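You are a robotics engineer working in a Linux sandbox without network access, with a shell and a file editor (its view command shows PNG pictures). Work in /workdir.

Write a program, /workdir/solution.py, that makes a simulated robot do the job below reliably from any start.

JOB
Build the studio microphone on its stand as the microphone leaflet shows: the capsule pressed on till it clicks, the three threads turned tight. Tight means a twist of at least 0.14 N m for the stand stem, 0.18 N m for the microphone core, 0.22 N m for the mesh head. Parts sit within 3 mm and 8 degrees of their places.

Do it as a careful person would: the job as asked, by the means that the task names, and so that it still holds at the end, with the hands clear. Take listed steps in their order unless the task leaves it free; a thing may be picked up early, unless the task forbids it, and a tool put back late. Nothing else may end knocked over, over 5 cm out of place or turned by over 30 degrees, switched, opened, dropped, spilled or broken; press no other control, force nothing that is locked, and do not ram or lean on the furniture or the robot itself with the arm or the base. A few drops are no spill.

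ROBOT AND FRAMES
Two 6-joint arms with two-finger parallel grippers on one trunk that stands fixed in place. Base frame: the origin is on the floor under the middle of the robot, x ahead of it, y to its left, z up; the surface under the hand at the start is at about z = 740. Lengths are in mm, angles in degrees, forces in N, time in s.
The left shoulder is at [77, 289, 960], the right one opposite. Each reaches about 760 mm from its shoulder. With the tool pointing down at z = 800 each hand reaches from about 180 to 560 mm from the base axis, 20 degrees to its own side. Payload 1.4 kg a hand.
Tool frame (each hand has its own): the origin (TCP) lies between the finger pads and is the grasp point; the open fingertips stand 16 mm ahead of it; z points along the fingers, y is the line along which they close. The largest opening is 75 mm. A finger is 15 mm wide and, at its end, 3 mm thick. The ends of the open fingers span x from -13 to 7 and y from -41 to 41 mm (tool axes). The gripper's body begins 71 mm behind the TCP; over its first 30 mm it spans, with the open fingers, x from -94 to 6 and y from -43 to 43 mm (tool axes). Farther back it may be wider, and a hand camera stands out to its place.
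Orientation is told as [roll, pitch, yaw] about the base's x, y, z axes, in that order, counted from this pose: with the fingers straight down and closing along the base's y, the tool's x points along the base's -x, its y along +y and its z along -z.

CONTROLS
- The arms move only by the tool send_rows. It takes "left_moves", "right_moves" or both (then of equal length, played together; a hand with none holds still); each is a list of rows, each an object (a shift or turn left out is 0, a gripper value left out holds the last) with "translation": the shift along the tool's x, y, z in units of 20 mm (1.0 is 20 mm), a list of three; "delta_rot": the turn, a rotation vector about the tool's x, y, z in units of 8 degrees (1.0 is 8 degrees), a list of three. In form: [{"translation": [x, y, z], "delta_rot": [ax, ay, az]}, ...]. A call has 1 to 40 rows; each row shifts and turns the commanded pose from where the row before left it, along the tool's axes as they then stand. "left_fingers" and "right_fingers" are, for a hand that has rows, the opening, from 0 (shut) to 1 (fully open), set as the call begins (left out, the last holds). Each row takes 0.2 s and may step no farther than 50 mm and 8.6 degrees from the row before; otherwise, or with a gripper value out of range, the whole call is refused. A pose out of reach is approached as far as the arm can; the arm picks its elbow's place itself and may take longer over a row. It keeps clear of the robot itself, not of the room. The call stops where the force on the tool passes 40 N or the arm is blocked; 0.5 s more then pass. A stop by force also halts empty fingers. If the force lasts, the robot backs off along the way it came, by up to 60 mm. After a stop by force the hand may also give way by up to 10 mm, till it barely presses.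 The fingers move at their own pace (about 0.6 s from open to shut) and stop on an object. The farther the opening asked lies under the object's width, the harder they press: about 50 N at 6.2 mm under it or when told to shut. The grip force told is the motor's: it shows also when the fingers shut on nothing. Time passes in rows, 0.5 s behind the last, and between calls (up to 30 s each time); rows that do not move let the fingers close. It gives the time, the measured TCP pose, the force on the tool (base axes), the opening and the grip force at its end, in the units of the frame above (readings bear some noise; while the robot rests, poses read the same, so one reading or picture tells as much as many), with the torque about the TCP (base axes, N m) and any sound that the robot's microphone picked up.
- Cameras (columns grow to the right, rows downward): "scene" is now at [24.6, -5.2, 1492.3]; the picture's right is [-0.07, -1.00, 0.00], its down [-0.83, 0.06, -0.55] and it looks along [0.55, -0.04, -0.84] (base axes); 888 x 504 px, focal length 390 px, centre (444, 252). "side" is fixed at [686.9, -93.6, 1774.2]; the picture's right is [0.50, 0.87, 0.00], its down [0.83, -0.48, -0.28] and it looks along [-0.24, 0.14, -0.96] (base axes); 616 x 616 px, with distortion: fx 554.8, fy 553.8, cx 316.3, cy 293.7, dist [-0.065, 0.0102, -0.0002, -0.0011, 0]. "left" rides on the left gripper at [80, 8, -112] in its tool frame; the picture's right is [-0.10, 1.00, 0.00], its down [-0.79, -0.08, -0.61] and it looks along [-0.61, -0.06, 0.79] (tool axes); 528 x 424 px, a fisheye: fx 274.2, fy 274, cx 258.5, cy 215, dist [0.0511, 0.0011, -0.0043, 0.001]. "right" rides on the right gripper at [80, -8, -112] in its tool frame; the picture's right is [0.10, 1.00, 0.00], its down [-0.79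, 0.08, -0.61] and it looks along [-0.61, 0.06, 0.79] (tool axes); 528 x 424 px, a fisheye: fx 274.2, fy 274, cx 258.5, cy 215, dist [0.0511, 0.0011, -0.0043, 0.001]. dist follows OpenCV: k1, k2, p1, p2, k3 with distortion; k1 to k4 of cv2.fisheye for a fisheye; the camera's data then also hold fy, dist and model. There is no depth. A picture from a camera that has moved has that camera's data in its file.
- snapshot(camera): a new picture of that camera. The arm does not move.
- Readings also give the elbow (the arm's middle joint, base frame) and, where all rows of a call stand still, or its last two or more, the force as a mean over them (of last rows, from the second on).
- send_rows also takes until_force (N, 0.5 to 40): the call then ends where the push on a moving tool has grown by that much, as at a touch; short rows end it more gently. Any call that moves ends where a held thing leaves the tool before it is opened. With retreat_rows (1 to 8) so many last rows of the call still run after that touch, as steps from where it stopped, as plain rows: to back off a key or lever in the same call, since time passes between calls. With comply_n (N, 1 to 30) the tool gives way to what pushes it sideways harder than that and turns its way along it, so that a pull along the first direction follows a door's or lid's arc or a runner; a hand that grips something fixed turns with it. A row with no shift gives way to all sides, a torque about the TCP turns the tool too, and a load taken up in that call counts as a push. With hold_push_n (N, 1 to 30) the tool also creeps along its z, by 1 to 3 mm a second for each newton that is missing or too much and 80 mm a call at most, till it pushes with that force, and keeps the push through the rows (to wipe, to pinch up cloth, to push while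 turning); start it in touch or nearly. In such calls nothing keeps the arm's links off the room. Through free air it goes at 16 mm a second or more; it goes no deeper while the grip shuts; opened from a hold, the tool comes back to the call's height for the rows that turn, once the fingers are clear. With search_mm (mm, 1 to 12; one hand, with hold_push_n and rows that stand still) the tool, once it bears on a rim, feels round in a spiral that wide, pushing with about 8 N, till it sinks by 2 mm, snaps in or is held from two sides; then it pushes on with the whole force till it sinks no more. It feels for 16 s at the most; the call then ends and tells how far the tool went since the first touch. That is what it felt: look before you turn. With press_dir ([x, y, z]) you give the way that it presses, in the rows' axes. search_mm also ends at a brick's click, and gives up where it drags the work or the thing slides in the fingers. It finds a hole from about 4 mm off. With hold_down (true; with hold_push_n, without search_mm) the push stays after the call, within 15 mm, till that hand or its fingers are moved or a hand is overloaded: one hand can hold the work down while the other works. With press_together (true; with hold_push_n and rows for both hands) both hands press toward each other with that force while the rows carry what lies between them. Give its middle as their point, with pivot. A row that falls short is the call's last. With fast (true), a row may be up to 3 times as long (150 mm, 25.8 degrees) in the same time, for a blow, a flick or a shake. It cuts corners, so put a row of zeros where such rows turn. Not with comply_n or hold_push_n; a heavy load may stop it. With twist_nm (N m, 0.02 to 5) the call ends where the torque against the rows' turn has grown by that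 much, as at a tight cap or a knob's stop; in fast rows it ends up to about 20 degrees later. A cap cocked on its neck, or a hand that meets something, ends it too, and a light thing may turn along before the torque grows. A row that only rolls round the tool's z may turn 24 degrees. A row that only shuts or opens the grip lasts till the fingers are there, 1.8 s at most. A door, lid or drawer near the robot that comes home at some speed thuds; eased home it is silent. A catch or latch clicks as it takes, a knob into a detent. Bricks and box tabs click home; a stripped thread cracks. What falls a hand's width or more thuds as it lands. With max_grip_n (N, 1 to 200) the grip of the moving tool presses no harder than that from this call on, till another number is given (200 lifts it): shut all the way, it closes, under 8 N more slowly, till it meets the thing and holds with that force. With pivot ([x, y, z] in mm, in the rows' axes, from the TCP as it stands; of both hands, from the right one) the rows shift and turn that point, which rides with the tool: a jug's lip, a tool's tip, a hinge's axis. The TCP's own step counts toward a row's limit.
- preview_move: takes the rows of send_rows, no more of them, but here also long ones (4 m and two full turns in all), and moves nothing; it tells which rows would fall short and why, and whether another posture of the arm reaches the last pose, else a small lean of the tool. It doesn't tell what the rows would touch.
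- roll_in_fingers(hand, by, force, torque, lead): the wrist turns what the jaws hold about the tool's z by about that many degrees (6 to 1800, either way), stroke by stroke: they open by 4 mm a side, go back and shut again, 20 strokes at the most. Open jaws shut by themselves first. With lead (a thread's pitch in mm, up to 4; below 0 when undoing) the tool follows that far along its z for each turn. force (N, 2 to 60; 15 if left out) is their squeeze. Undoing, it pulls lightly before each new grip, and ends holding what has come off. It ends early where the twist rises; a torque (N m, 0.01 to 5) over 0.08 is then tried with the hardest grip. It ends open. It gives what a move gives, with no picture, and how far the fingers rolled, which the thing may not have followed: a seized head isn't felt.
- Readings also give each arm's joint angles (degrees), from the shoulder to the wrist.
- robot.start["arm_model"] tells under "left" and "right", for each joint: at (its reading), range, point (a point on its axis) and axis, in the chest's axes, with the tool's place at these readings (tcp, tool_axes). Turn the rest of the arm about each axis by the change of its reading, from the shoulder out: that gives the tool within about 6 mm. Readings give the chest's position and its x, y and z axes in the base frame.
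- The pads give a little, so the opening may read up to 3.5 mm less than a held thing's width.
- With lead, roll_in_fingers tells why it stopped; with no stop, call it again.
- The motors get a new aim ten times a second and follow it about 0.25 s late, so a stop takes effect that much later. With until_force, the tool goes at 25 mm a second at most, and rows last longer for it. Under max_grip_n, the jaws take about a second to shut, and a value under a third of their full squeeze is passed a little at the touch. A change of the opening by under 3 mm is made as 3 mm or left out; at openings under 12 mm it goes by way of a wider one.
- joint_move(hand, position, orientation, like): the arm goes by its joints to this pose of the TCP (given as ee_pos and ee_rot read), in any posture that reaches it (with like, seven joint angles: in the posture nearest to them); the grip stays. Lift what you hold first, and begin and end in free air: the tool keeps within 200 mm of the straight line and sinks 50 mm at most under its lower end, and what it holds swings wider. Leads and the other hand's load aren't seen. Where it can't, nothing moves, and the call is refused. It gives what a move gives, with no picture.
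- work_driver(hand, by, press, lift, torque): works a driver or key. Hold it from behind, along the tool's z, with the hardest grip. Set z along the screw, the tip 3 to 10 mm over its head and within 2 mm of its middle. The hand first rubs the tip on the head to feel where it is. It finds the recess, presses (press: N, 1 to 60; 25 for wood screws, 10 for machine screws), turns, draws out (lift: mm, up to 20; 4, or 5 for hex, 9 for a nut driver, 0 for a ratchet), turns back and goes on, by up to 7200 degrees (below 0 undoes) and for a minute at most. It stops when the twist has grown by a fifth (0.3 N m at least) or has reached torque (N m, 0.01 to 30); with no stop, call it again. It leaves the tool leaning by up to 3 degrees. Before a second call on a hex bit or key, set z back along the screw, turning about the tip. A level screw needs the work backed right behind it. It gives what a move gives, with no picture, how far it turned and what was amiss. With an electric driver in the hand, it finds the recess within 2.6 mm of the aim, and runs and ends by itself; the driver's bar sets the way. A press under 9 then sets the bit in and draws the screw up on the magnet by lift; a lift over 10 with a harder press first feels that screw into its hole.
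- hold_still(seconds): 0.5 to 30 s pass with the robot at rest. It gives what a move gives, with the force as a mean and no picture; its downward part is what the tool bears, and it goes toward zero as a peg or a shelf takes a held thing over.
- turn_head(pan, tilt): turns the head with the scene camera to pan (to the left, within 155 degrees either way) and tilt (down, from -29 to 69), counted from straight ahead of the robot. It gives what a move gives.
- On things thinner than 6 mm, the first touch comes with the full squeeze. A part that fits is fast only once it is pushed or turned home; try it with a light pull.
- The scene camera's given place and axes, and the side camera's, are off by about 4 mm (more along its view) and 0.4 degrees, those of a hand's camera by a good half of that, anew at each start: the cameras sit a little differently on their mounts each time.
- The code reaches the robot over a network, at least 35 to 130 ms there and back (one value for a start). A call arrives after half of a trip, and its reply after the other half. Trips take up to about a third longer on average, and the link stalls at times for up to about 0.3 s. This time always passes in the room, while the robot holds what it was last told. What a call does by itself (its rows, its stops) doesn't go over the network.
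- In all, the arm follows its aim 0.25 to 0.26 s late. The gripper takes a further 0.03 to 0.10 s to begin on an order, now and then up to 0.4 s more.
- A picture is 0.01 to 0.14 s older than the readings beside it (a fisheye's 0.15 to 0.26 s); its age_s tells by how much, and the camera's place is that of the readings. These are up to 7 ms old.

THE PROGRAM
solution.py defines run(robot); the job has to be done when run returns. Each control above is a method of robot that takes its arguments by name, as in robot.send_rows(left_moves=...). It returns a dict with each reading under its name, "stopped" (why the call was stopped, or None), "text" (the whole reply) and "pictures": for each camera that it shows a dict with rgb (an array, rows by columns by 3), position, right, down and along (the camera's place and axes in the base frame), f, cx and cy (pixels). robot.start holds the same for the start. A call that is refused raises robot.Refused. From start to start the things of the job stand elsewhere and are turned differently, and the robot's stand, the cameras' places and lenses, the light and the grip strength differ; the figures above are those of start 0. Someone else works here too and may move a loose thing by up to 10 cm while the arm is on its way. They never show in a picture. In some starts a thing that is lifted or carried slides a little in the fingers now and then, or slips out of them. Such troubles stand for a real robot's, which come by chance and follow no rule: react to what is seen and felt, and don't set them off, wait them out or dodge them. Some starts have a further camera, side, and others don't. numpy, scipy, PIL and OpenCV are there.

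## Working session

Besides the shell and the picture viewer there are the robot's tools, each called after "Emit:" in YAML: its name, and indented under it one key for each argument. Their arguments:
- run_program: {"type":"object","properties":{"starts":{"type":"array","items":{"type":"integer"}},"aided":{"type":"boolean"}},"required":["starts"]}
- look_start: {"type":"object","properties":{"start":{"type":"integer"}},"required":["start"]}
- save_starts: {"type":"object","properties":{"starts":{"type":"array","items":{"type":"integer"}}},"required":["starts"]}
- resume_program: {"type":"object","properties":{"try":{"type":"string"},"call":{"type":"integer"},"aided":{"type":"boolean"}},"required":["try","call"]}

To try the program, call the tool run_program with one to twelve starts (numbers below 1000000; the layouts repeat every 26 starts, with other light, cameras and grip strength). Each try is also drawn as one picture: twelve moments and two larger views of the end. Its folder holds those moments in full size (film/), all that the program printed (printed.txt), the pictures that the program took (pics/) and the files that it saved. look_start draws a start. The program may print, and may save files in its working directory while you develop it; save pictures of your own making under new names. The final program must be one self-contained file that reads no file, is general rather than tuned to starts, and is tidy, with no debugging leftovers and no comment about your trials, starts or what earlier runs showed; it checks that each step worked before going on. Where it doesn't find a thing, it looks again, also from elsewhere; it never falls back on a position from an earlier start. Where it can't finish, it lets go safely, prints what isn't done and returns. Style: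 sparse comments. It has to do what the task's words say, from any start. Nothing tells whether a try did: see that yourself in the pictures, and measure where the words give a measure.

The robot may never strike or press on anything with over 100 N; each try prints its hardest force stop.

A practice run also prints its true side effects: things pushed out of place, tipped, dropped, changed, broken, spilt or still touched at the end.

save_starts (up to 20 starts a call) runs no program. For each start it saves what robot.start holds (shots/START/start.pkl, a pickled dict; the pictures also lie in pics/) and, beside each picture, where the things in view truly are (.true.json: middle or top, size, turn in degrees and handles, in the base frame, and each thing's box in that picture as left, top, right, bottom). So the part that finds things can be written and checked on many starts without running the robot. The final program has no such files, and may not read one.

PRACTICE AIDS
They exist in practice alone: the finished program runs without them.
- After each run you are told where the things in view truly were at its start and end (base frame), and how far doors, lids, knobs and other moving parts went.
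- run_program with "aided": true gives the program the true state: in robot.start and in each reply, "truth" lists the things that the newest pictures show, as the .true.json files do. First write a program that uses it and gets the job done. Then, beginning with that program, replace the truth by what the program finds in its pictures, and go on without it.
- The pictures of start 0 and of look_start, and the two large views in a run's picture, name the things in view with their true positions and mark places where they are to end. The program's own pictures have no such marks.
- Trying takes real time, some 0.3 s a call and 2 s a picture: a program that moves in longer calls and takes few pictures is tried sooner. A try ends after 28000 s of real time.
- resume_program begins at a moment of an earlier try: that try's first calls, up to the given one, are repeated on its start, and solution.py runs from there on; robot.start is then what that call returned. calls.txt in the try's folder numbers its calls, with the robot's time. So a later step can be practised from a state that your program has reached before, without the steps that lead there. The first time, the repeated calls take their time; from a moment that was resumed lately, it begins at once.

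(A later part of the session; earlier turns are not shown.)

View /workdir/pics/a.png

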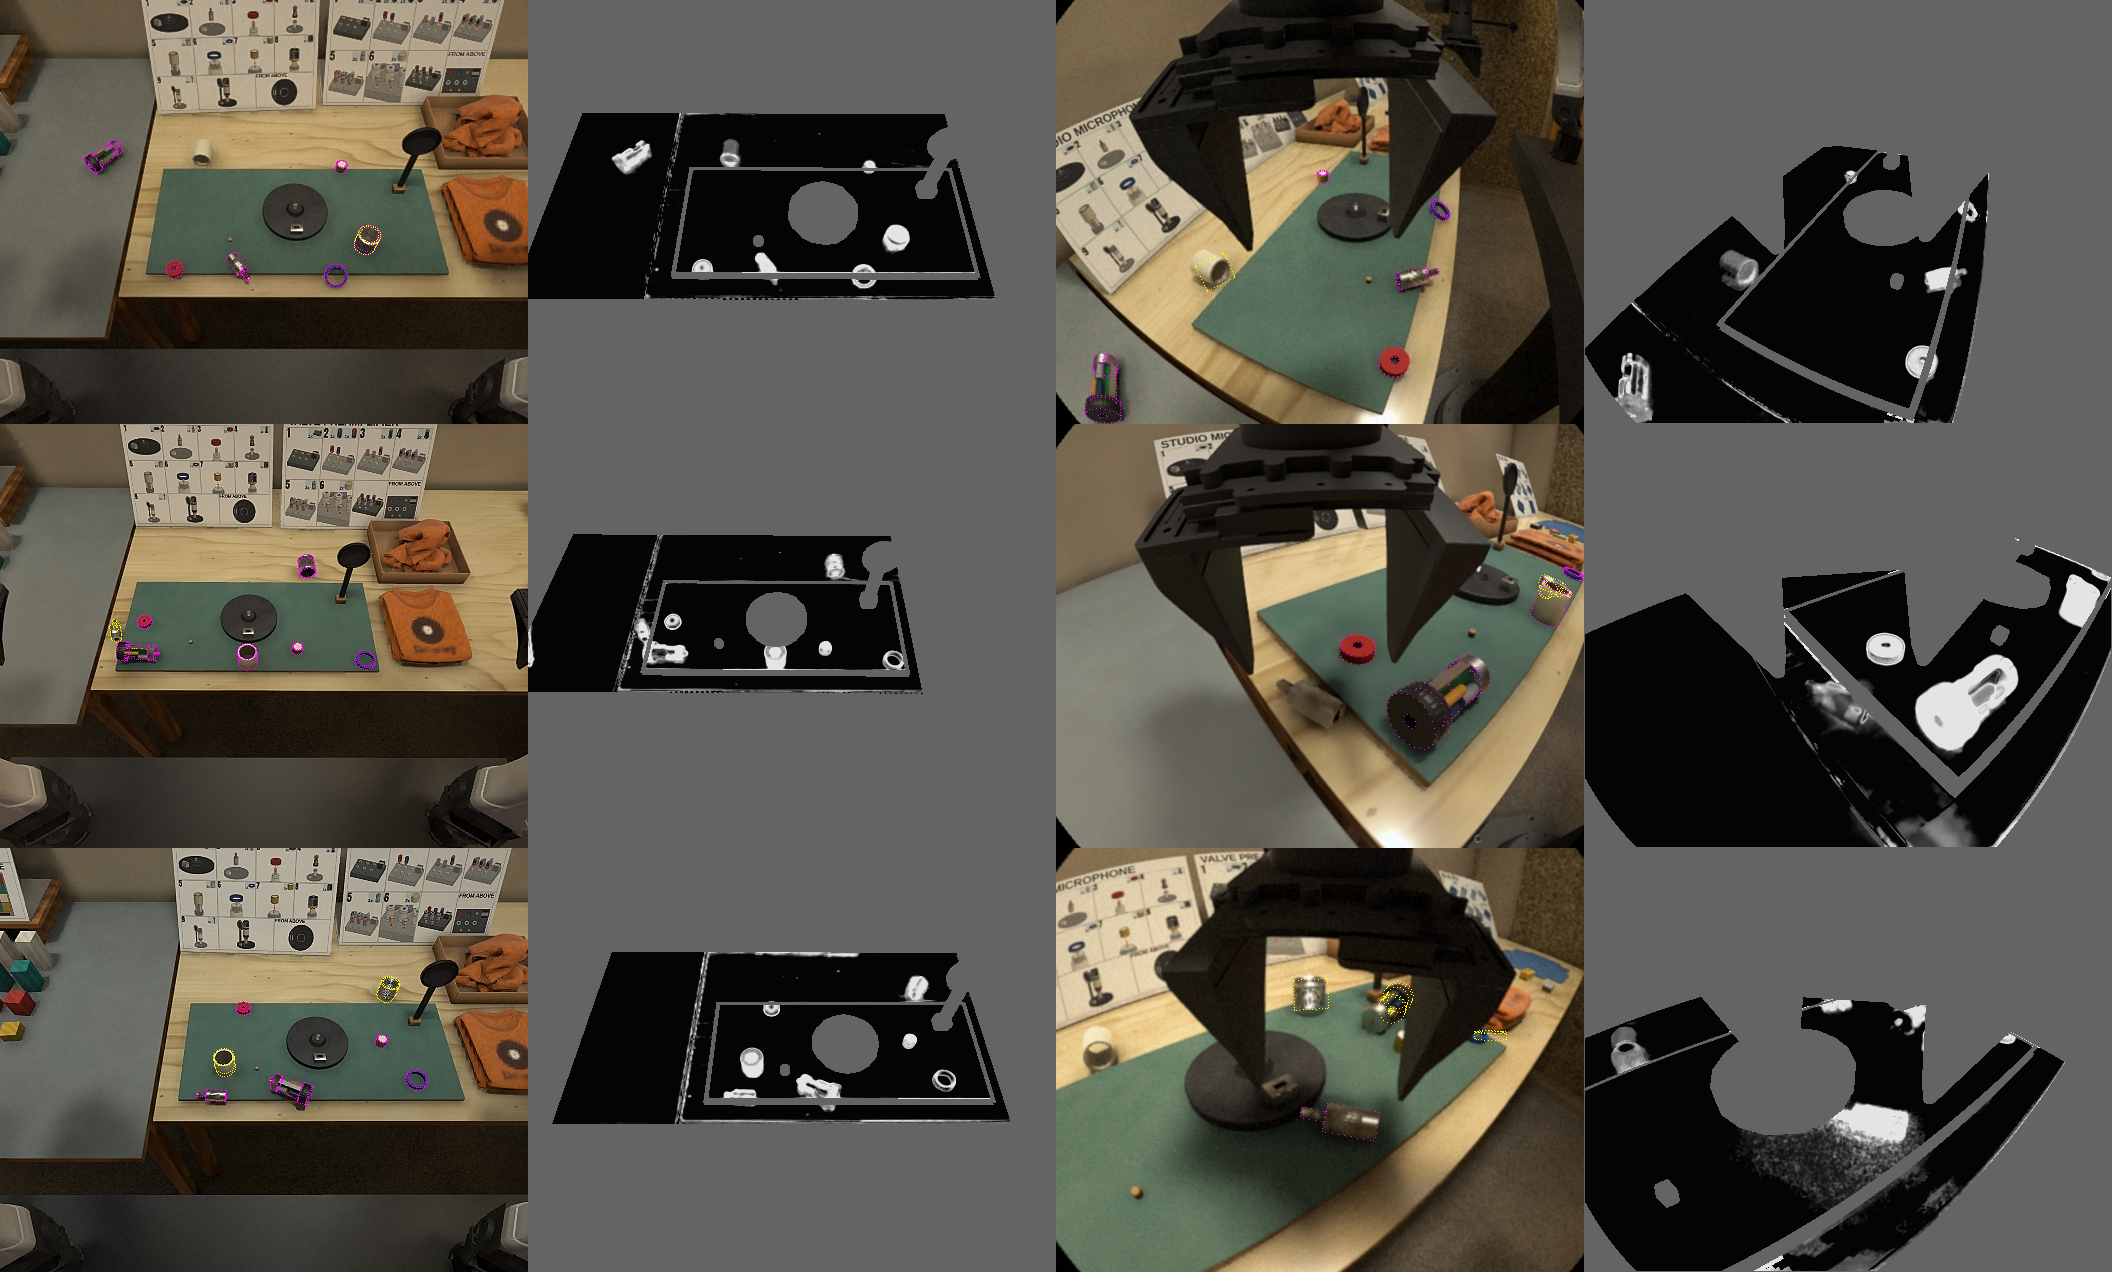

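```bash
cd /workdir; ls; wc -l src/*.py
```

```text
__pycache__
build.py
collect.py
colours.pkl
data.py
dev.py
fing.npy
fits.pkl
kin.py
mic.py
mont.py
ov.py
pics
runs
shots
solution.py
src
start0
t1.py
t10.py
t11.py
t12.py
t13.py
t14.py
t15.py
t16.py
t17.py
t18.py
t2.py
t3.py
t4.py
t5.py
t6.py
t7.py
t8.py
t9.py
vis0.py
  199 src/10_geometry.py
  220 src/20_camera.py
  124 src/30_parts.py
   75 src/35_room.py
  224 src/37_sight.py
  241 src/40_arm.py
 1083 total
```

```bash
cd /workdir; cat src/10_geometry.py src/20_camera.py
```

```text
"""Builds the studio microphone on its stand.

Lengths are in mm, angles in degrees, poses are 4x4 matrices in the base frame. Every round part
has its origin in the middle of its underside and z along its axis.
"""
import itertools
from collections import namedtuple
from functools import cached_property

import cv2
import numpy as np
from scipy.spatial.transform import Rotation

X, Y, Z = np.eye(3)
TOOL_DOWN = np.diag([-1.0, 1.0, -1.0])


class Trouble(Exception):
    """A step did not work out."""


# ---------------------------------------------------------------- geometry

def norm(v):
    return np.linalg.norm(v, axis=-1)


def unit(v):
    return v / (norm(v)[..., None] + 1e-12)


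def dot(a, b):
    return (a * b).sum(-1)


def angle_between(a, b):
    return np.degrees(np.arccos(np.clip(dot(a, b), -1, 1)))


def turn(vector):
    """Rotation matrices for rotation vectors in degrees."""
    v = np.radians(vector)
    return Rotation.from_rotvec(v.reshape(-1, 3)).as_matrix().reshape(v.shape + (3,))


def about(axis, angle):
    return turn(np.multiply.outer(angle, axis))


def turn_vector(R):
    return np.degrees(Rotation.from_matrix(R).as_rotvec())


def heading(angle):
    return about(Z, angle)[..., 0]


def bearing(v):
    return np.degrees(np.arctan2(v[..., 1], v[..., 0]))


def pose(R=np.eye(3), p=(0, 0, 0)):
    T = np.zeros(np.broadcast_shapes(np.shape(R)[:-2], np.shape(p)[:-1]) + (4, 4))
    T[..., :3, :3], T[..., :3, 3], T[..., 3, 3] = R, p, 1
    return T


def shift(p):
    return pose(p=p)


def rotate(R, v):
    return (R[..., :3, :3] @ np.asarray(v, float)[..., None])[..., 0]


def inverse(T):
    R = np.swapaxes(T[..., :3, :3], -1, -2)
    return pose(R, -rotate(R, T[..., :3, 3]))


def carry(T, points):
    """Points (n, 3) under the poses T (..., 4, 4)."""
    return np.asarray(points) @ np.swapaxes(T[..., :3, :3], -1, -2) + T[..., None, :3, 3]


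def nudge(T, step):
    """Shift by step[:3] and turn by step[3:] about the pose's own origin, in the outer axes."""
    return pose(turn(step[..., 3:]) @ T[..., :3, :3], T[..., :3, 3] + step[..., :3])


def step_between(A, B):
    R = B[..., :3, :3] @ np.swapaxes(A[..., :3, :3], -1, -2)
    return np.concatenate([B[..., :3, 3] - A[..., :3, 3], turn_vector(R)], -1)


def swing(point, axis, angle):
    """The motion that turns the world about a line."""
    return shift(point) @ pose(about(axis, angle)) @ shift(-np.asarray(point))


def axis_pose(origin, axis):
    """A pose with z along axis."""
    z = unit(np.asarray(axis, float))
    x = unit(np.cross(np.where(np.abs(z[..., 2:]) > 0.9, Y, Z), z))
    return pose(np.stack([x, np.cross(z, x), z], -1), origin)


def aim(yaw, pitch, roll=0.0):
    """Tool axes: fingers pitched from straight down toward the heading yaw, rolled about themselves."""
    return about(Z, yaw) @ about(Y, -np.asarray(pitch, float)) @ TOOL_DOWN @ about(Z, roll)


def straight(A, B, mm=10.0, degrees=4.0):
    """Poses from A (left out) to B along a line."""
    step = step_between(A, B)
    n = int(np.ceil(max(norm(step[:3]) / mm, norm(step[3:]) / degrees, 1e-6)))
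    return nudge(A, np.outer(np.arange(1, n + 1) / n, step))


def grid(*values):
    return [g.ravel() for g in np.meshgrid(*values, indexing="ij")]


def robust_fit(residuals, x, steps, prior, sigma, weight=1.0, rounds=3):
    """Gauss-Newton with outliers weighed down; residuals takes a batch of parameter vectors."""
    for _ in range(rounds):
        r = residuals(np.vstack([x, x + np.diag(steps)]))
        J, r = ((r[1:] - r[0]) / steps[:, None]).T, r[0]
        w = weight / (sigma * (1 + (r / (2 * sigma)) ** 2)) ** 2
        info = J.T @ (J * w[:, None]) + prior
        x = x - np.linalg.solve(info, J.T @ (w * r) + prior @ x)
    return x, info


# ---------------------------------------------------------------- kinematics

class Chain:
    """One arm. Its six joints are counted from the pose with the upper arm upright and the tool down."""

    UPPER, FORE, WRIST, TOOL = 264.0, np.array([245.0, 0, 60]), 73.95, np.array([44.0, 0, 166.3])
    LIMITS = np.array([[-140, 140], [-88, 118], [-88, 85], [-178, -2], [-88, 88], [-118, 118]], float)

    def __init__(self, start, side):
        points = np.array(start["arm_model"][side]["point"]) + start["chest position"]
        self.root = np.r_[points[0, :2], points[1, 2]]
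        self.neck = norm(points[1] - self.root)

    def links(self, q):
        """Shoulder, elbow, fourth joint, wrist centre, and the tool's pose."""
        base = about(Z, q[..., 0])
        upper, fore, wrist = (base @ about(Y, q[..., 1:k].sum(-1)) for k in (2, 3, 4))
        shoulder = self.root + self.neck * base[..., 0]
        elbow = shoulder + self.UPPER * upper[..., 2]
        fourth = elbow + fore @ self.FORE
        centre = fourth - self.WRIST * wrist[..., 2]
        R = wrist @ about(X, q[..., 4]) @ about(Z, q[..., 5]) @ TOOL_DOWN
        return shoulder, elbow, fourth, centre, pose(R, centre + R @ self.TOOL)

    def tool(self, q):
        return self.links(q)[4]

    def joints(self, T):
        """Joint angles for the poses T; not a number where the arm is too short."""
        R = T[..., :3, :3]
        w = T[..., :3, 3] - R @ self.TOOL - self.root
        yaw = bearing(w)
        M = about(Z, -yaw) @ R @ TOOL_DOWN
        pitch = np.arctan2(M[..., 0, 2], M[..., 2, 2])
        r = norm(w[..., :2]) - self.neck + self.WRIST * np.sin(pitch)
        h = w[..., 2] + self.WRIST * np.cos(pitch)
        d, a, b = np.hypot(r, h), self.UPPER, norm(self.FORE)
        with np.errstate(invalid="ignore"):
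            upper = np.arctan2(r, h) - np.arccos((a * a + d * d - b * b) / (2 * a * d))
            bend = np.pi / 2 - np.arccos((a * a + b * b - d * d) / (2 * a * b))
        fore = bend + np.arctan2(self.FORE[2], self.FORE[0])
        return np.degrees(np.stack([np.radians(yaw), upper, fore, pitch - upper - fore,
                                    -np.arcsin(np.clip(M[..., 1, 2], -1, 1)),
                                    np.arctan2(M[..., 1, 0], M[..., 1, 1])], -1))

    def room(self, q):
        """Degrees left to the nearest joint limit or to the stretched elbow."""
        room = np.minimum(q - self.LIMITS[:, 0], self.LIMITS[:, 1] - q).min(-1)
        return np.nan_to_num(np.minimum(room, (q[..., 2] + 68) / 2), nan=-90)

    def jacobian(self, q):
        """Tool motion (mm, degrees) per degree of each joint."""
        return step_between(self.tool(q), self.tool(q + 0.01 * np.eye(6))).T / 0.01

    def gravity(self, q):
        """Rough torques (N m) of the arm's weight on its joints."""
        shoulder, elbow, fourth, centre, T = self.links(q)
        hand = T[..., :3, 3] + rotate(T, [-30, 0, -110])
        out = heading(q[..., 0])
        side = np.cross(Z, out)
        on_fourth = 9 * (hand - fourth)
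        on_elbow = 9 * (hand - elbow) + 10 * (fourth - elbow)
        on_shoulder = on_elbow + 30 * (elbow - shoulder)
        roll = -9 * dot(hand - centre, side) * np.cos(np.radians(q[..., 1:4].sum(-1)))
        return np.stack([dot(on_shoulder, out), dot(on_elbow, out), dot(on_fourth, out), roll], -1) / 1000


# ---------------------------------------------------------------- cameras

def sample(image, uv):
    flat = np.asarray(uv, np.float32).reshape(-1, 2)
    n = len(flat)
    rows = np.resize(flat, (max(1, -(-n // 1024)) * 1024, 2)).reshape(-1, 1024, 2)
    out = cv2.remap(image, rows, None, cv2.INTER_LINEAR, borderMode=cv2.BORDER_REPLICATE)
    return out.reshape((-1,) + image.shape[2:])[:n].reshape(uv.shape[:-1] + image.shape[2:])


class View:
    """A picture with its lens and the pose T of its camera (x right, y down, z along)."""

    def __init__(self, picture):
        self.rgb = picture["rgb"].astype(np.float32)
        axes = np.array([picture["right"], picture["down"], picture["along"]]).T
        self.T = pose(Rotation.from_matrix(axes).as_matrix(), picture["position"])
        self.focal = np.array([picture["f"], picture.get("fy", picture["f"])])
        self.centre = np.array([picture["cx"], picture["cy"]]) - 0.5
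        self.fisheye = picture["dist"] if picture.get("model") == "fisheye" else None
        self.log = np.log(cv2.GaussianBlur(self.rgb, (0, 0), 0.8) + 6)
        self.green = self.log[..., 1] - self.log[..., 0]
        self.bright = self.log.mean(-1)
        self.covered = np.zeros(self.green.shape, np.uint8)

    @cached_property
    def slopes(self):
        """Colour slopes along the columns and the rows, relative to the light around; shading counts less."""
        smooth = cv2.GaussianBlur(self.rgb, (0, 0), 0.8)
        light = cv2.GaussianBlur(self.rgb, (0, 0), 3.0) + 14
        slopes = [np.gradient(smooth, axis=k) / light for k in (1, 0)]
        return [2.5 * s - 1.8 * s.mean(-1, keepdims=True) for s in slopes]

    @property
    def eye(self):
        return self.T[:3, 3]

    def _stretch(self, angle):
        k, a = self.fisheye, angle * angle
        return 1 + a * (k[0] + a * (k[1] + a * (k[2] + a * k[3])))

    def lens(self, q):
        """Pixels of points given in the camera's axes."""
        if self.fisheye is None:
            return q[..., :2] / np.maximum(q[..., 2:], 1e-3) * self.focal + self.centre
        r = np.hypot(q[..., 0], q[..., 1]) + 1e-9
        angle = np.arctan2(r, q[..., 2])
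        return q[..., :2] * (angle * self._stretch(angle) / r)[..., None] * self.focal + self.centre

    def pixels(self, points):
        return self.lens((points - self.eye) @ self.T[:3, :3])

    def rays(self, uv):
        xy = (uv - self.centre) / self.focal
        angle = r = norm(xy) + 1e-9
        if self.fisheye is None:
            angle = np.arctan(r)
        else:
            for _ in range(6):
                angle = r / self._stretch(angle)
        return np.concatenate([xy * (np.sin(angle) / r)[..., None], np.cos(angle)[..., None]], -1) @ self.T[:3, :3].T

    def ground(self, uv, z):
        d = self.rays(uv)
        return self.eye + d * ((z - self.eye[2]) / np.minimum(d[..., 2], -1e-3))[..., None]

    def pixel_grid(self):
        h, w = self.green.shape
        return np.stack(np.meshgrid(np.arange(w, dtype=float), np.arange(h, dtype=float)), -1)

    def inside(self, uv, border=5):
        h, w = self.green.shape
        ok = (uv >= border).all(-1) & (uv[..., 0] < w - border) & (uv[..., 1] < h - border)
        ok &= sample(self.covered, uv) == 0
        return ok if self.fisheye is None else ok & (norm(uv - self.centre) < 305)

    def shade(self, mask, points, grow):
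        """Marks in mask what a convex thing with these points covers."""
        points = points[dot(unit(points - self.eye), self.T[:3, 2]) > 0.2]
        if len(points) > 2:
            hull = cv2.convexHull(np.round(self.pixels(points)).astype(np.int32))
            cv2.fillConvexPoly(mask, hull, 255)
            cv2.polylines(mask, [hull], True, 255, 2 * grow + 1)

    def across(self, points, tangents, outward):
        """Pixels of edge points, with the picture's directions along and across each edge."""
        uv = self.pixels(points)
        along = unit(self.pixels(points + 0.3 * tangents) - uv)
        normal = along[:, ::-1] * [1, -1]
        return uv, along, normal * np.where(dot(normal, self.pixels(points + 0.3 * outward) - uv) < 0, -1, 1)[:, None]

    @staticmethod
    def profiles(image, uv, along, normal, offsets):
        line = uv[:, None] + offsets[:, None] * normal[:, None]
        return sum(sample(image, line + k * along[:, None]) for k in (-1.5, 0, 1.5)) / 3

    def find_steps(self, image, floor, points, tangents, outward, reach):
        """Where image falls outward by most, from above floor, near each edge point."""
        uv, along, normal = self.across(points, tangents, outward)
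        offsets = np.arange(-reach - 2, reach + 2.1, 0.5)
        level = self.profiles(image, uv, along, normal, offsets)
        fall = (level[:, :-8] - level[:, 8:]) * (level[:, :-8] > floor)
        uv = uv + offsets[4:-4][fall.argmax(1), None] * normal
        colour = self.profiles(self.rgb, uv, along, normal, np.arange(-3, 3.1, 0.25))
        first, last = colour[:, :3].mean(1)[:, None], colour[:, -3:].mean(1)[:, None]
        share = dot(colour - first, last - first) / (dot(last - first, last - first) + 1e-6)
        uv = uv + normal * np.clip(0.25 * (0.5 - np.clip(share, -0.2, 1.2))[:, 3:-3].sum(1), -2, 2)[:, None]
        return uv, normal, (fall.max(1) > 0.1) & self.inside(uv)

    def locate(self, outline, image, floor, covariance):
        """Refines the camera's pose on known edges, and with eight unknowns also the place of the loose ones.

        Gives the step, its covariance, which edge points were matched and which are loose.
        """
        start, prior, step = self.T, np.linalg.inv(covariance), np.zeros(len(covariance))

        def project(points, loose, steps):
            slide = steps[..., 6:] @ np.eye(3)[:len(step) - 6]
            points = points + loose[:, None] * slide[..., None, :]
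            return self.lens(carry(inverse(nudge(start, steps[..., :6])), points))

        points, _, _, loose = outline()
        seen = self.inside(self.pixels(points))
        if seen.sum() < 12:
            return step, covariance, np.zeros(len(points), bool), loose
        moved = project(points[seen], loose[seen], np.linalg.cholesky(covariance).T)
        doubt = np.percentile(np.sqrt(((moved - self.pixels(points[seen])) ** 2).sum((0, 2))), 70)
        for reach in [r for r in (32, 22, 14, 8) if r < 3 * doubt] + [5, 3, 3]:
            points, tangents, outward, loose = outline()
            slid = points + np.outer(loose, step[6:] @ np.eye(3)[:len(step) - 6])
            uv, normal, ok = self.find_steps(image, floor, slid, tangents, outward, reach)

            def misses(steps):
                return dot(project(points, loose, steps) - uv, normal)

            step, info = robust_fit(misses, step, np.full(len(step), 0.01), prior, max(0.3, reach / 5 - 0.3), 0.3 * ok)
            self.T = nudge(start, step[:6])
        return step, np.linalg.inv(info), ok & (np.abs(misses(step)) < 0.8), loose


# ---------------------------------------------------------------- the work board

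TABLE_Z, BOARD_Z = 740.0, 752.0
BOARD_HALF = np.array([135.0, 310.0])


def polyline(corners, spacing):
    """Points and directions along a chain of corners."""
    points, tangents = [], []
    for a, b in zip(corners, corners[1:]):
        n = max(1, round(norm(b - a) / spacing))
        points.append(a + np.outer((np.arange(n) + 0.5) / n, b - a))
        tangents.append(np.tile(unit(b - a), (n, 1)))
    return np.vstack(points), np.vstack(tangents)


def rectangle(half, spacing):
    signs = np.array([[1, 1, 0], [-1, 1, 0], [-1, -1, 0], [1, -1, 0], [1, 1, 0]])
    points, tangents = polyline(signs * np.r_[half, 0], spacing)
    return points, tangents, np.cross(tangents, Z)


def green_outline(board, base, eye):
    """The edges of the board's green top: its rim and, where its place is known, the stand base's outline."""
    points, tangents, outward = rectangle(BOARD_HALF, 8)
    edges = [(carry(board, points), rotate(board, tangents), rotate(board, outward), np.zeros(len(points), bool))]
    if base is not None:
        out = heading(np.arange(0, 360, 4.0))
        facing = dot(out, eye - base - 72 * out)
        for side, (r, z, fillet) in ((facing > 15, (67.5, 5.3, 5.3)), (facing < -15, (68.5, 10, 4.4))):
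            n = out[side]
            centres = base + r * n + z * Z
            bulge = unit((eye - centres)[:, 2:] * n - dot(eye - centres, n)[:, None] * Z)
            edges.append((centres + fillet * bulge, np.cross(Z, n), -bulge, np.ones(len(n), bool)))
    return tuple(map(np.concatenate, zip(*edges)))


def board_colour(view, board):
    """The board's log colour in this picture, or None where too little of it shows."""
    x, y = grid(np.arange(-125, 126, 8.0), np.arange(-300, 301, 8.0))
    uv = view.pixels(carry(board, np.c_[x, y, 0 * x]))
    colours = sample(view.log, uv[view.inside(uv)])
    green = colours[:, 1] - colours[:, 0]
    if len(green) < 30 or np.percentile(green, 90) < 0.1:
        return None
    colours = colours[green > np.percentile(green, 90) - 0.08]
    return np.median(colours - colours.mean(1)[:, None], 0) + np.percentile(colours.mean(1), 65)


def locate_on_board(view, board, base, covariance):
    colour = board_colour(view, board)
    floor = np.inf if colour is None else colour[1] - colour[0] - 0.16
    return view.locate(lambda: green_outline(board, base, view.eye), view.green, floor, covariance)


def find_board(view):
    """The pose of the middle of the board's top in the head camera's picture, or None."""
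    place = view.ground(view.pixel_grid(), BOARD_Z)
    near = (np.abs(place[..., 0] - 500) < 350) & (np.abs(place[..., 1]) < 650)
    green = cv2.medianBlur(view.green, 5)
    mask = near & (green > np.percentile(green[near], 95) - 0.13)
    count, labels, stats, _ = cv2.connectedComponentsWithStats(
        cv2.morphologyEx(mask.astype(np.uint8), cv2.MORPH_OPEN, np.ones((3, 3))))
    if count < 2:
        return None
    top = place[labels == 1 + stats[1:, cv2.CC_STAT_AREA].argmax()]
    middle, size, yaw = cv2.minAreaRect(top[:, :2].astype(np.float32))
    if np.abs(np.sort(size) - 2 * BOARD_HALF).max() > 45:
        return None
    yaw = (yaw + (90 if size[0] > size[1] else 0) + 90) % 180 - 90
    board = pose(about(Z, yaw), [*middle, BOARD_Z])
    told = view.T
    if locate_on_board(view, board, None, np.diag([8, 8, 5, 0.4, 0.4, 1.0]) ** 2)[2].sum() < 90:
        return None
    seen = told @ inverse(view.T) @ board
    level = pose(about(Z, bearing(seen[:3, 0])), [*seen[:2, 3], BOARD_Z])
    view.T = level @ inverse(board) @ view.T
    return level
```

```bash
cd /workdir; cat src/30_parts.py src/35_room.py
```

```text
# ---------------------------------------------------------------- parts

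# A cylinder (half: radius, half height) or a box (three half sizes), and the room to leave round it.
Solid = namedtuple("Solid", "T half pad")
Band = namedtuple("Band", "radius low high")

# Means and spreads of red over green, blue over green, brightness (logs, against the board) and graininess.
LOOKS = {
    "hole": [(0.32, -0.12, -1.0, 0.05), (0.08, 0.13, 0.65, 0.07)],
    "black": [(0.27, 0.02, -0.95, 0.04), (0.09, 0.12, 0.45, 0.06)],
    "metal": [(0.28, -0.06, -0.2, 0.08), (0.10, 0.09, 0.42, 0.07)],
    "mesh": [(0.28, -0.03, -0.25, 0.17), (0.07, 0.08, 0.45, 0.08)],
    "works": [(0.28, -0.10, -0.6, 0.12), (0.17, 0.25, 0.6, 0.09)],
    "red": [(1.4, -0.06, -0.65, 0.04), (0.35, 0.10, 0.42, 0.08)],
    "blue": [(-0.1, 0.48, -0.6, 0.06), (0.18, 0.15, 0.42, 0.08)],
    "beige": [(0.3, -0.10, 0.05, 0.03), (0.05, 0.06, 0.42, 0.035)],
    "gold": [(0.26, -0.9, -0.8, 0.08), (0.15, 0.38, 0.55, 0.09)],
    "white": [(0.27, 0.0, 0.55, 0.06), (0.05, 0.06, 0.3, 0.08)]}


class Part:
    """A round part. Its profile runs from the middle of the underside to that of the top, as (r, z, look).

    pose is where the part is believed to lie, None while that is unknown.
    """

    def __init__(self, name, profile, grips=(0,), squeeze=30, either_way=False):
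        self.name, self.squeeze, self.either_way = name, squeeze, either_way
        corners = np.array([(0, 0)] + [corner[:2] for corner in profile], float)
        self.sides = [(a, b, corner[2]) for a, b, corner in zip(corners, corners[1:], profile)]
        self.bands = [Band(a[0], a[1], b[1]) for a, b, _ in self.sides if a[0] == b[0]]
        self.grips = [self.bands[k] for k in grips]
        self.radius, self.height = corners.max(0)
        self.hull = self._surface(3.5)[0]
        self.skin = self._surface(np.sqrt(self.radius * min(self.height, 50)) / 5)
        self.pose = None
        self.fitted = False

    def _surface(self, spacing):
        """Points on the surface, their normals scaled by area, and their looks."""
        rings = []
        for a, b, look in self.sides:
            rows = max(1, round(norm(b - a) / spacing))
            for k in range(rows if look else 0):
                (r, z), (dr, dz) = a + (b - a) * (k + 0.5) / rows, (b - a) / rows
                n = max(4, round(2 * np.pi * r / spacing))
                out = heading((np.arange(n) + k / 2) * 360 / n)
                rings.append((r * out + z * Z, (dz * out - dr * Z) * 2 * np.pi * r / n, np.full(n, list(LOOKS).index(look))))
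        return tuple(map(np.concatenate, zip(*rings)))

    def outline(self, eye, spacing):
        """Points, directions and lengths of the edges that face an eye given in the part's frame."""
        edges = []
        for (a, b, _), (_, c, _) in zip(self.sides, self.sides[1:]):
            n = max(8, round(2 * np.pi * b[0] / spacing))
            out = heading(np.arange(n) * 360 / n)
            points = b[0] * out + b[1] * Z
            faces = [dot(dz * out - dr * Z, eye - points) > 0 for dr, dz in (b - a, c - b)]
            seen = faces[0] | faces[1]
            edges.append((points[seen], np.cross(Z, out[seen]), np.full(seen.sum(), 2 * np.pi * b[0] / n)))
        for r, low, high in self.bands:
            n = max(2, round((high - low) / spacing))
            heights = low + (np.arange(n) + 0.5) * (high - low) / n
            for sign in (1, -1) if norm(eye[:2]) > r else ():
                out = heading(bearing(eye) + sign * np.degrees(np.arccos(r / norm(eye[:2]))))
                edges.append((r * out + np.outer(heights, Z), np.tile(Z, (n, 1)), np.full(n, (high - low) / n)))
        return tuple(map(np.concatenate, zip(*edges)))

    def middle(self, T=None):
        T = self.pose if T is None else T
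        return T[..., :3, 3] + T[..., :3, 2] * self.height / 2

    def around(self, middle, axis):
        return axis_pose(middle - unit(axis) * self.height / 2, axis)

    def solids(self, pad, T=None):
        T = self.pose if T is None else T
        return [Solid(T @ shift([0, 0, (b.low + b.high) / 2]), (b.radius, (b.high - b.low) / 2), pad)
                for b in self.bands]

    def balls(self):
        """Points along the rims and walls, as balls without radius."""
        out = heading(np.arange(0, 360, 30.0))
        points = [b.radius * out + z * Z for b in self.bands
                  for z in np.linspace(b.low, b.high, 2 + int((b.high - b.low) / 25))]
        return np.c_[np.vstack(points), np.zeros(12 * len(points))]

    def lowest(self, T):
        """Height of the lowest point under the poses T."""
        up = T[..., 2, 2]
        return T[..., 2, 3] + np.min([z * up - b.radius * np.sqrt(np.maximum(0, 1 - up * up))
                                      for b in self.bands for z in (b.low, b.high)], 0)

    def rest(self, T, board):
        """The poses T (n, 4, 4), raised or lowered till the part touches the table or the board."""
        inside = (BOARD_HALF - np.abs(carry(inverse(board), self.middle(T))[:, :2])).min(1)
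        lift = np.where(inside > 0, BOARD_Z, TABLE_Z) - self.lowest(T)
        edge = np.abs(inside) < np.hypot(self.radius, self.height / 2)
        points = carry(inverse(board) @ T[edge], self.hull)
        over = (np.abs(points[..., 0]) < BOARD_HALF[0]) & (np.abs(points[..., 1]) < BOARD_HALF[1])
        lift[edge] = np.maximum(TABLE_Z - self.lowest(T[edge]), np.where(over, -points[..., 2], -np.inf).max(1))
        return shift(np.outer(lift, Z)) @ T


def make_parts():
    return [
        Part("stand base", [(72, 0, "black"), (72, 14, "black"), (19, 14, "black"), (12, 24, "black"),
                            (4.6, 24, "black"), (4.6, 33, "metal"), (0, 33, "metal")]),
        Part("stand stem", [(5, 0, "hole"), (12, 0, "metal"), (12, 42, "metal"), (4.5, 42, "metal"),
                            (4.5, 62, "metal"), (0, 62, "metal")]),
        Part("rubber damper", [(4.8, 0, None), (16.8, 0, "red"), (16.8, 10, "red"), (4.8, 10, "red"), (0, 10, None)],
             squeeze=10, either_way=True),
        Part("microphone core", [(5.5, 0, "hole"), (21.8, 0, "black"), (21.8, 18, "black"), (16.5, 18, "black"),
                                 (16.5, 68, "works"), (17.5, 68, "metal"), (17.5, 82, "metal"), (2.7, 82, "metal"),
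                                 (2.7, 91, "gold"), (0, 91, "gold")], grips=(0, 1, 2)),
        Part("sleeve", [(18.2, 0, "hole"), (22, 0, "beige"), (22, 48, "beige"), (18.2, 48, "beige"), (0, 48, "hole")],
             squeeze=15, either_way=True),
        Part("trim ring", [(18.4, 0, None), (22.8, 0, "blue"), (22.8, 9, "blue"), (18.4, 9, "blue"), (0, 9, None)],
             squeeze=12, either_way=True),
        Part("capsule", [(2.7, 0, "hole"), (12.5, 0, "gold"), (12.5, 19.7, "gold"), (9.8, 20, "gold"), (0, 20, "white")]),
        Part("mesh head", [(18.5, 0, "hole"), (22.5, 0, "metal"), (22.5, 11.7, "metal"), (22.5, 45, "mesh"),
                           (20.2, 46, "metal"), (0, 46, "mesh")])]


# ---------------------------------------------------------------- keeping clear

# Through a finger: z, the pad's back edge in x (its front edge is at PAD_FRONT), the thickness.
FINGER = np.array([[14.3, -7, 3.2], [7, -13.5, 4.2], [-1.5, -22, 5.5], [-14, -31, 8.3], [-26, -40, 13.3],
                   [-43, -65, 20], [-60, -90, 26]])
PAD_FRONT = 6.0


def hand_balls(opening):
    """The hand as balls (x, y, z, radius) in the tool's frame."""
    balls = []
    for z, back, thickness in FINGER:
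        r = thickness / 2
        count = 2 + int((PAD_FRONT - back - thickness) / max(8, 1.4 * r))
        balls += [(x, sign * (opening / 2 + r), z, r)
                  for x in np.linspace(back + r, PAD_FRONT - r, count) for sign in (1, -1)]
    balls += [(x, y, -87, 17) for x in (-80, -56, -32, -8) for y in (-30, 0, 30)]
    balls += [(-44, 0, -125, 42), (-44, 0, -166, 45), (15, 0, -125, 12), (40, 0, -124, 12), (62, 0, -122, 14),
              (85, 0, -119, 26)]
    return np.array(balls, float)


def hand_pieces(opening):
    """Corner points of the two fingers and the body, in the tool's frame."""
    finger = np.array([(x, opening / 2 + y, z) for z, back, thickness in FINGER
                       for x in (back, PAD_FRONT) for y in (0, thickness)])
    body = np.c_[tuple(grid(np.linspace(-94, 8, 4), np.linspace(-50, 50, 5), np.array([-56.0, -100, -160])))]
    return finger, finger * [1, -1, 1], body


def corners(solid):
    if len(solid.half) == 3:
        return carry(solid.T, np.c_[tuple(grid(*[np.linspace(-h, h, 3) for h in solid.half]))])
    rim = solid.half[0] * heading(np.arange(0, 360, 20.0))
    return carry(solid.T, np.vstack([rim - solid.half[1] * Z, rim + solid.half[1] * Z]))


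def box(T, low, high, pad):
    low, high = np.array(low, float), np.array(high, float)
    return Solid(T @ shift((low + high) / 2), (high - low) / 2, pad)


def gaps(points, solid):
    """Signed distances of points from a solid."""
    q = np.abs((points - solid.T[:3, 3]) @ solid.T[:3, :3])
    if len(solid.half) == 2:
        q = np.stack([np.hypot(q[..., 0], q[..., 1]), q[..., 2]], -1)
    q = q - solid.half
    return norm(np.maximum(q, 0)) + np.minimum(q.max(-1), 0) - solid.pad


def clearance(centres, radii, solids, enough=40.0):
    """The least gap of each set of balls (n, m, 3) to the solids, up to enough."""
    least = np.full(len(centres), enough)
    middle = (centres.max(1) + centres.min(1)) / 2
    size = (norm(centres - middle[:, None]) + radii).max(1)
    for solid in solids:
        near = gaps(middle, solid) - size < least
        if near.any():
            least[near] = np.minimum(least[near], (gaps(centres[near], solid) - radii).min(1))
    return least


def furniture(board):
    """The table, the board with its peg and holder, and the space that other people's things take up."""
    return [box(board, [-900, -1500, -300], [900, 1500, TABLE_Z - BOARD_Z], 0),
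            box(board, [*-BOARD_HALF, -50], [*BOARD_HALF, 0], 0),
            box(board, [-65, 135, -5], [-55, 145, 8], 2),
            box(board, [60, -255, -5], [84, -225, 16], 2),
            box(board, [340, -1500, -50], [900, 1500, 280], 5),
            box(board, [-125, -1500, -50], [125, -335, 32], 3),
            box(board, [125, -1500, -50], [900, -335, 65], 3),
            box(board, [-900, 640, -50], [900, 1500, 150], 5)]
```

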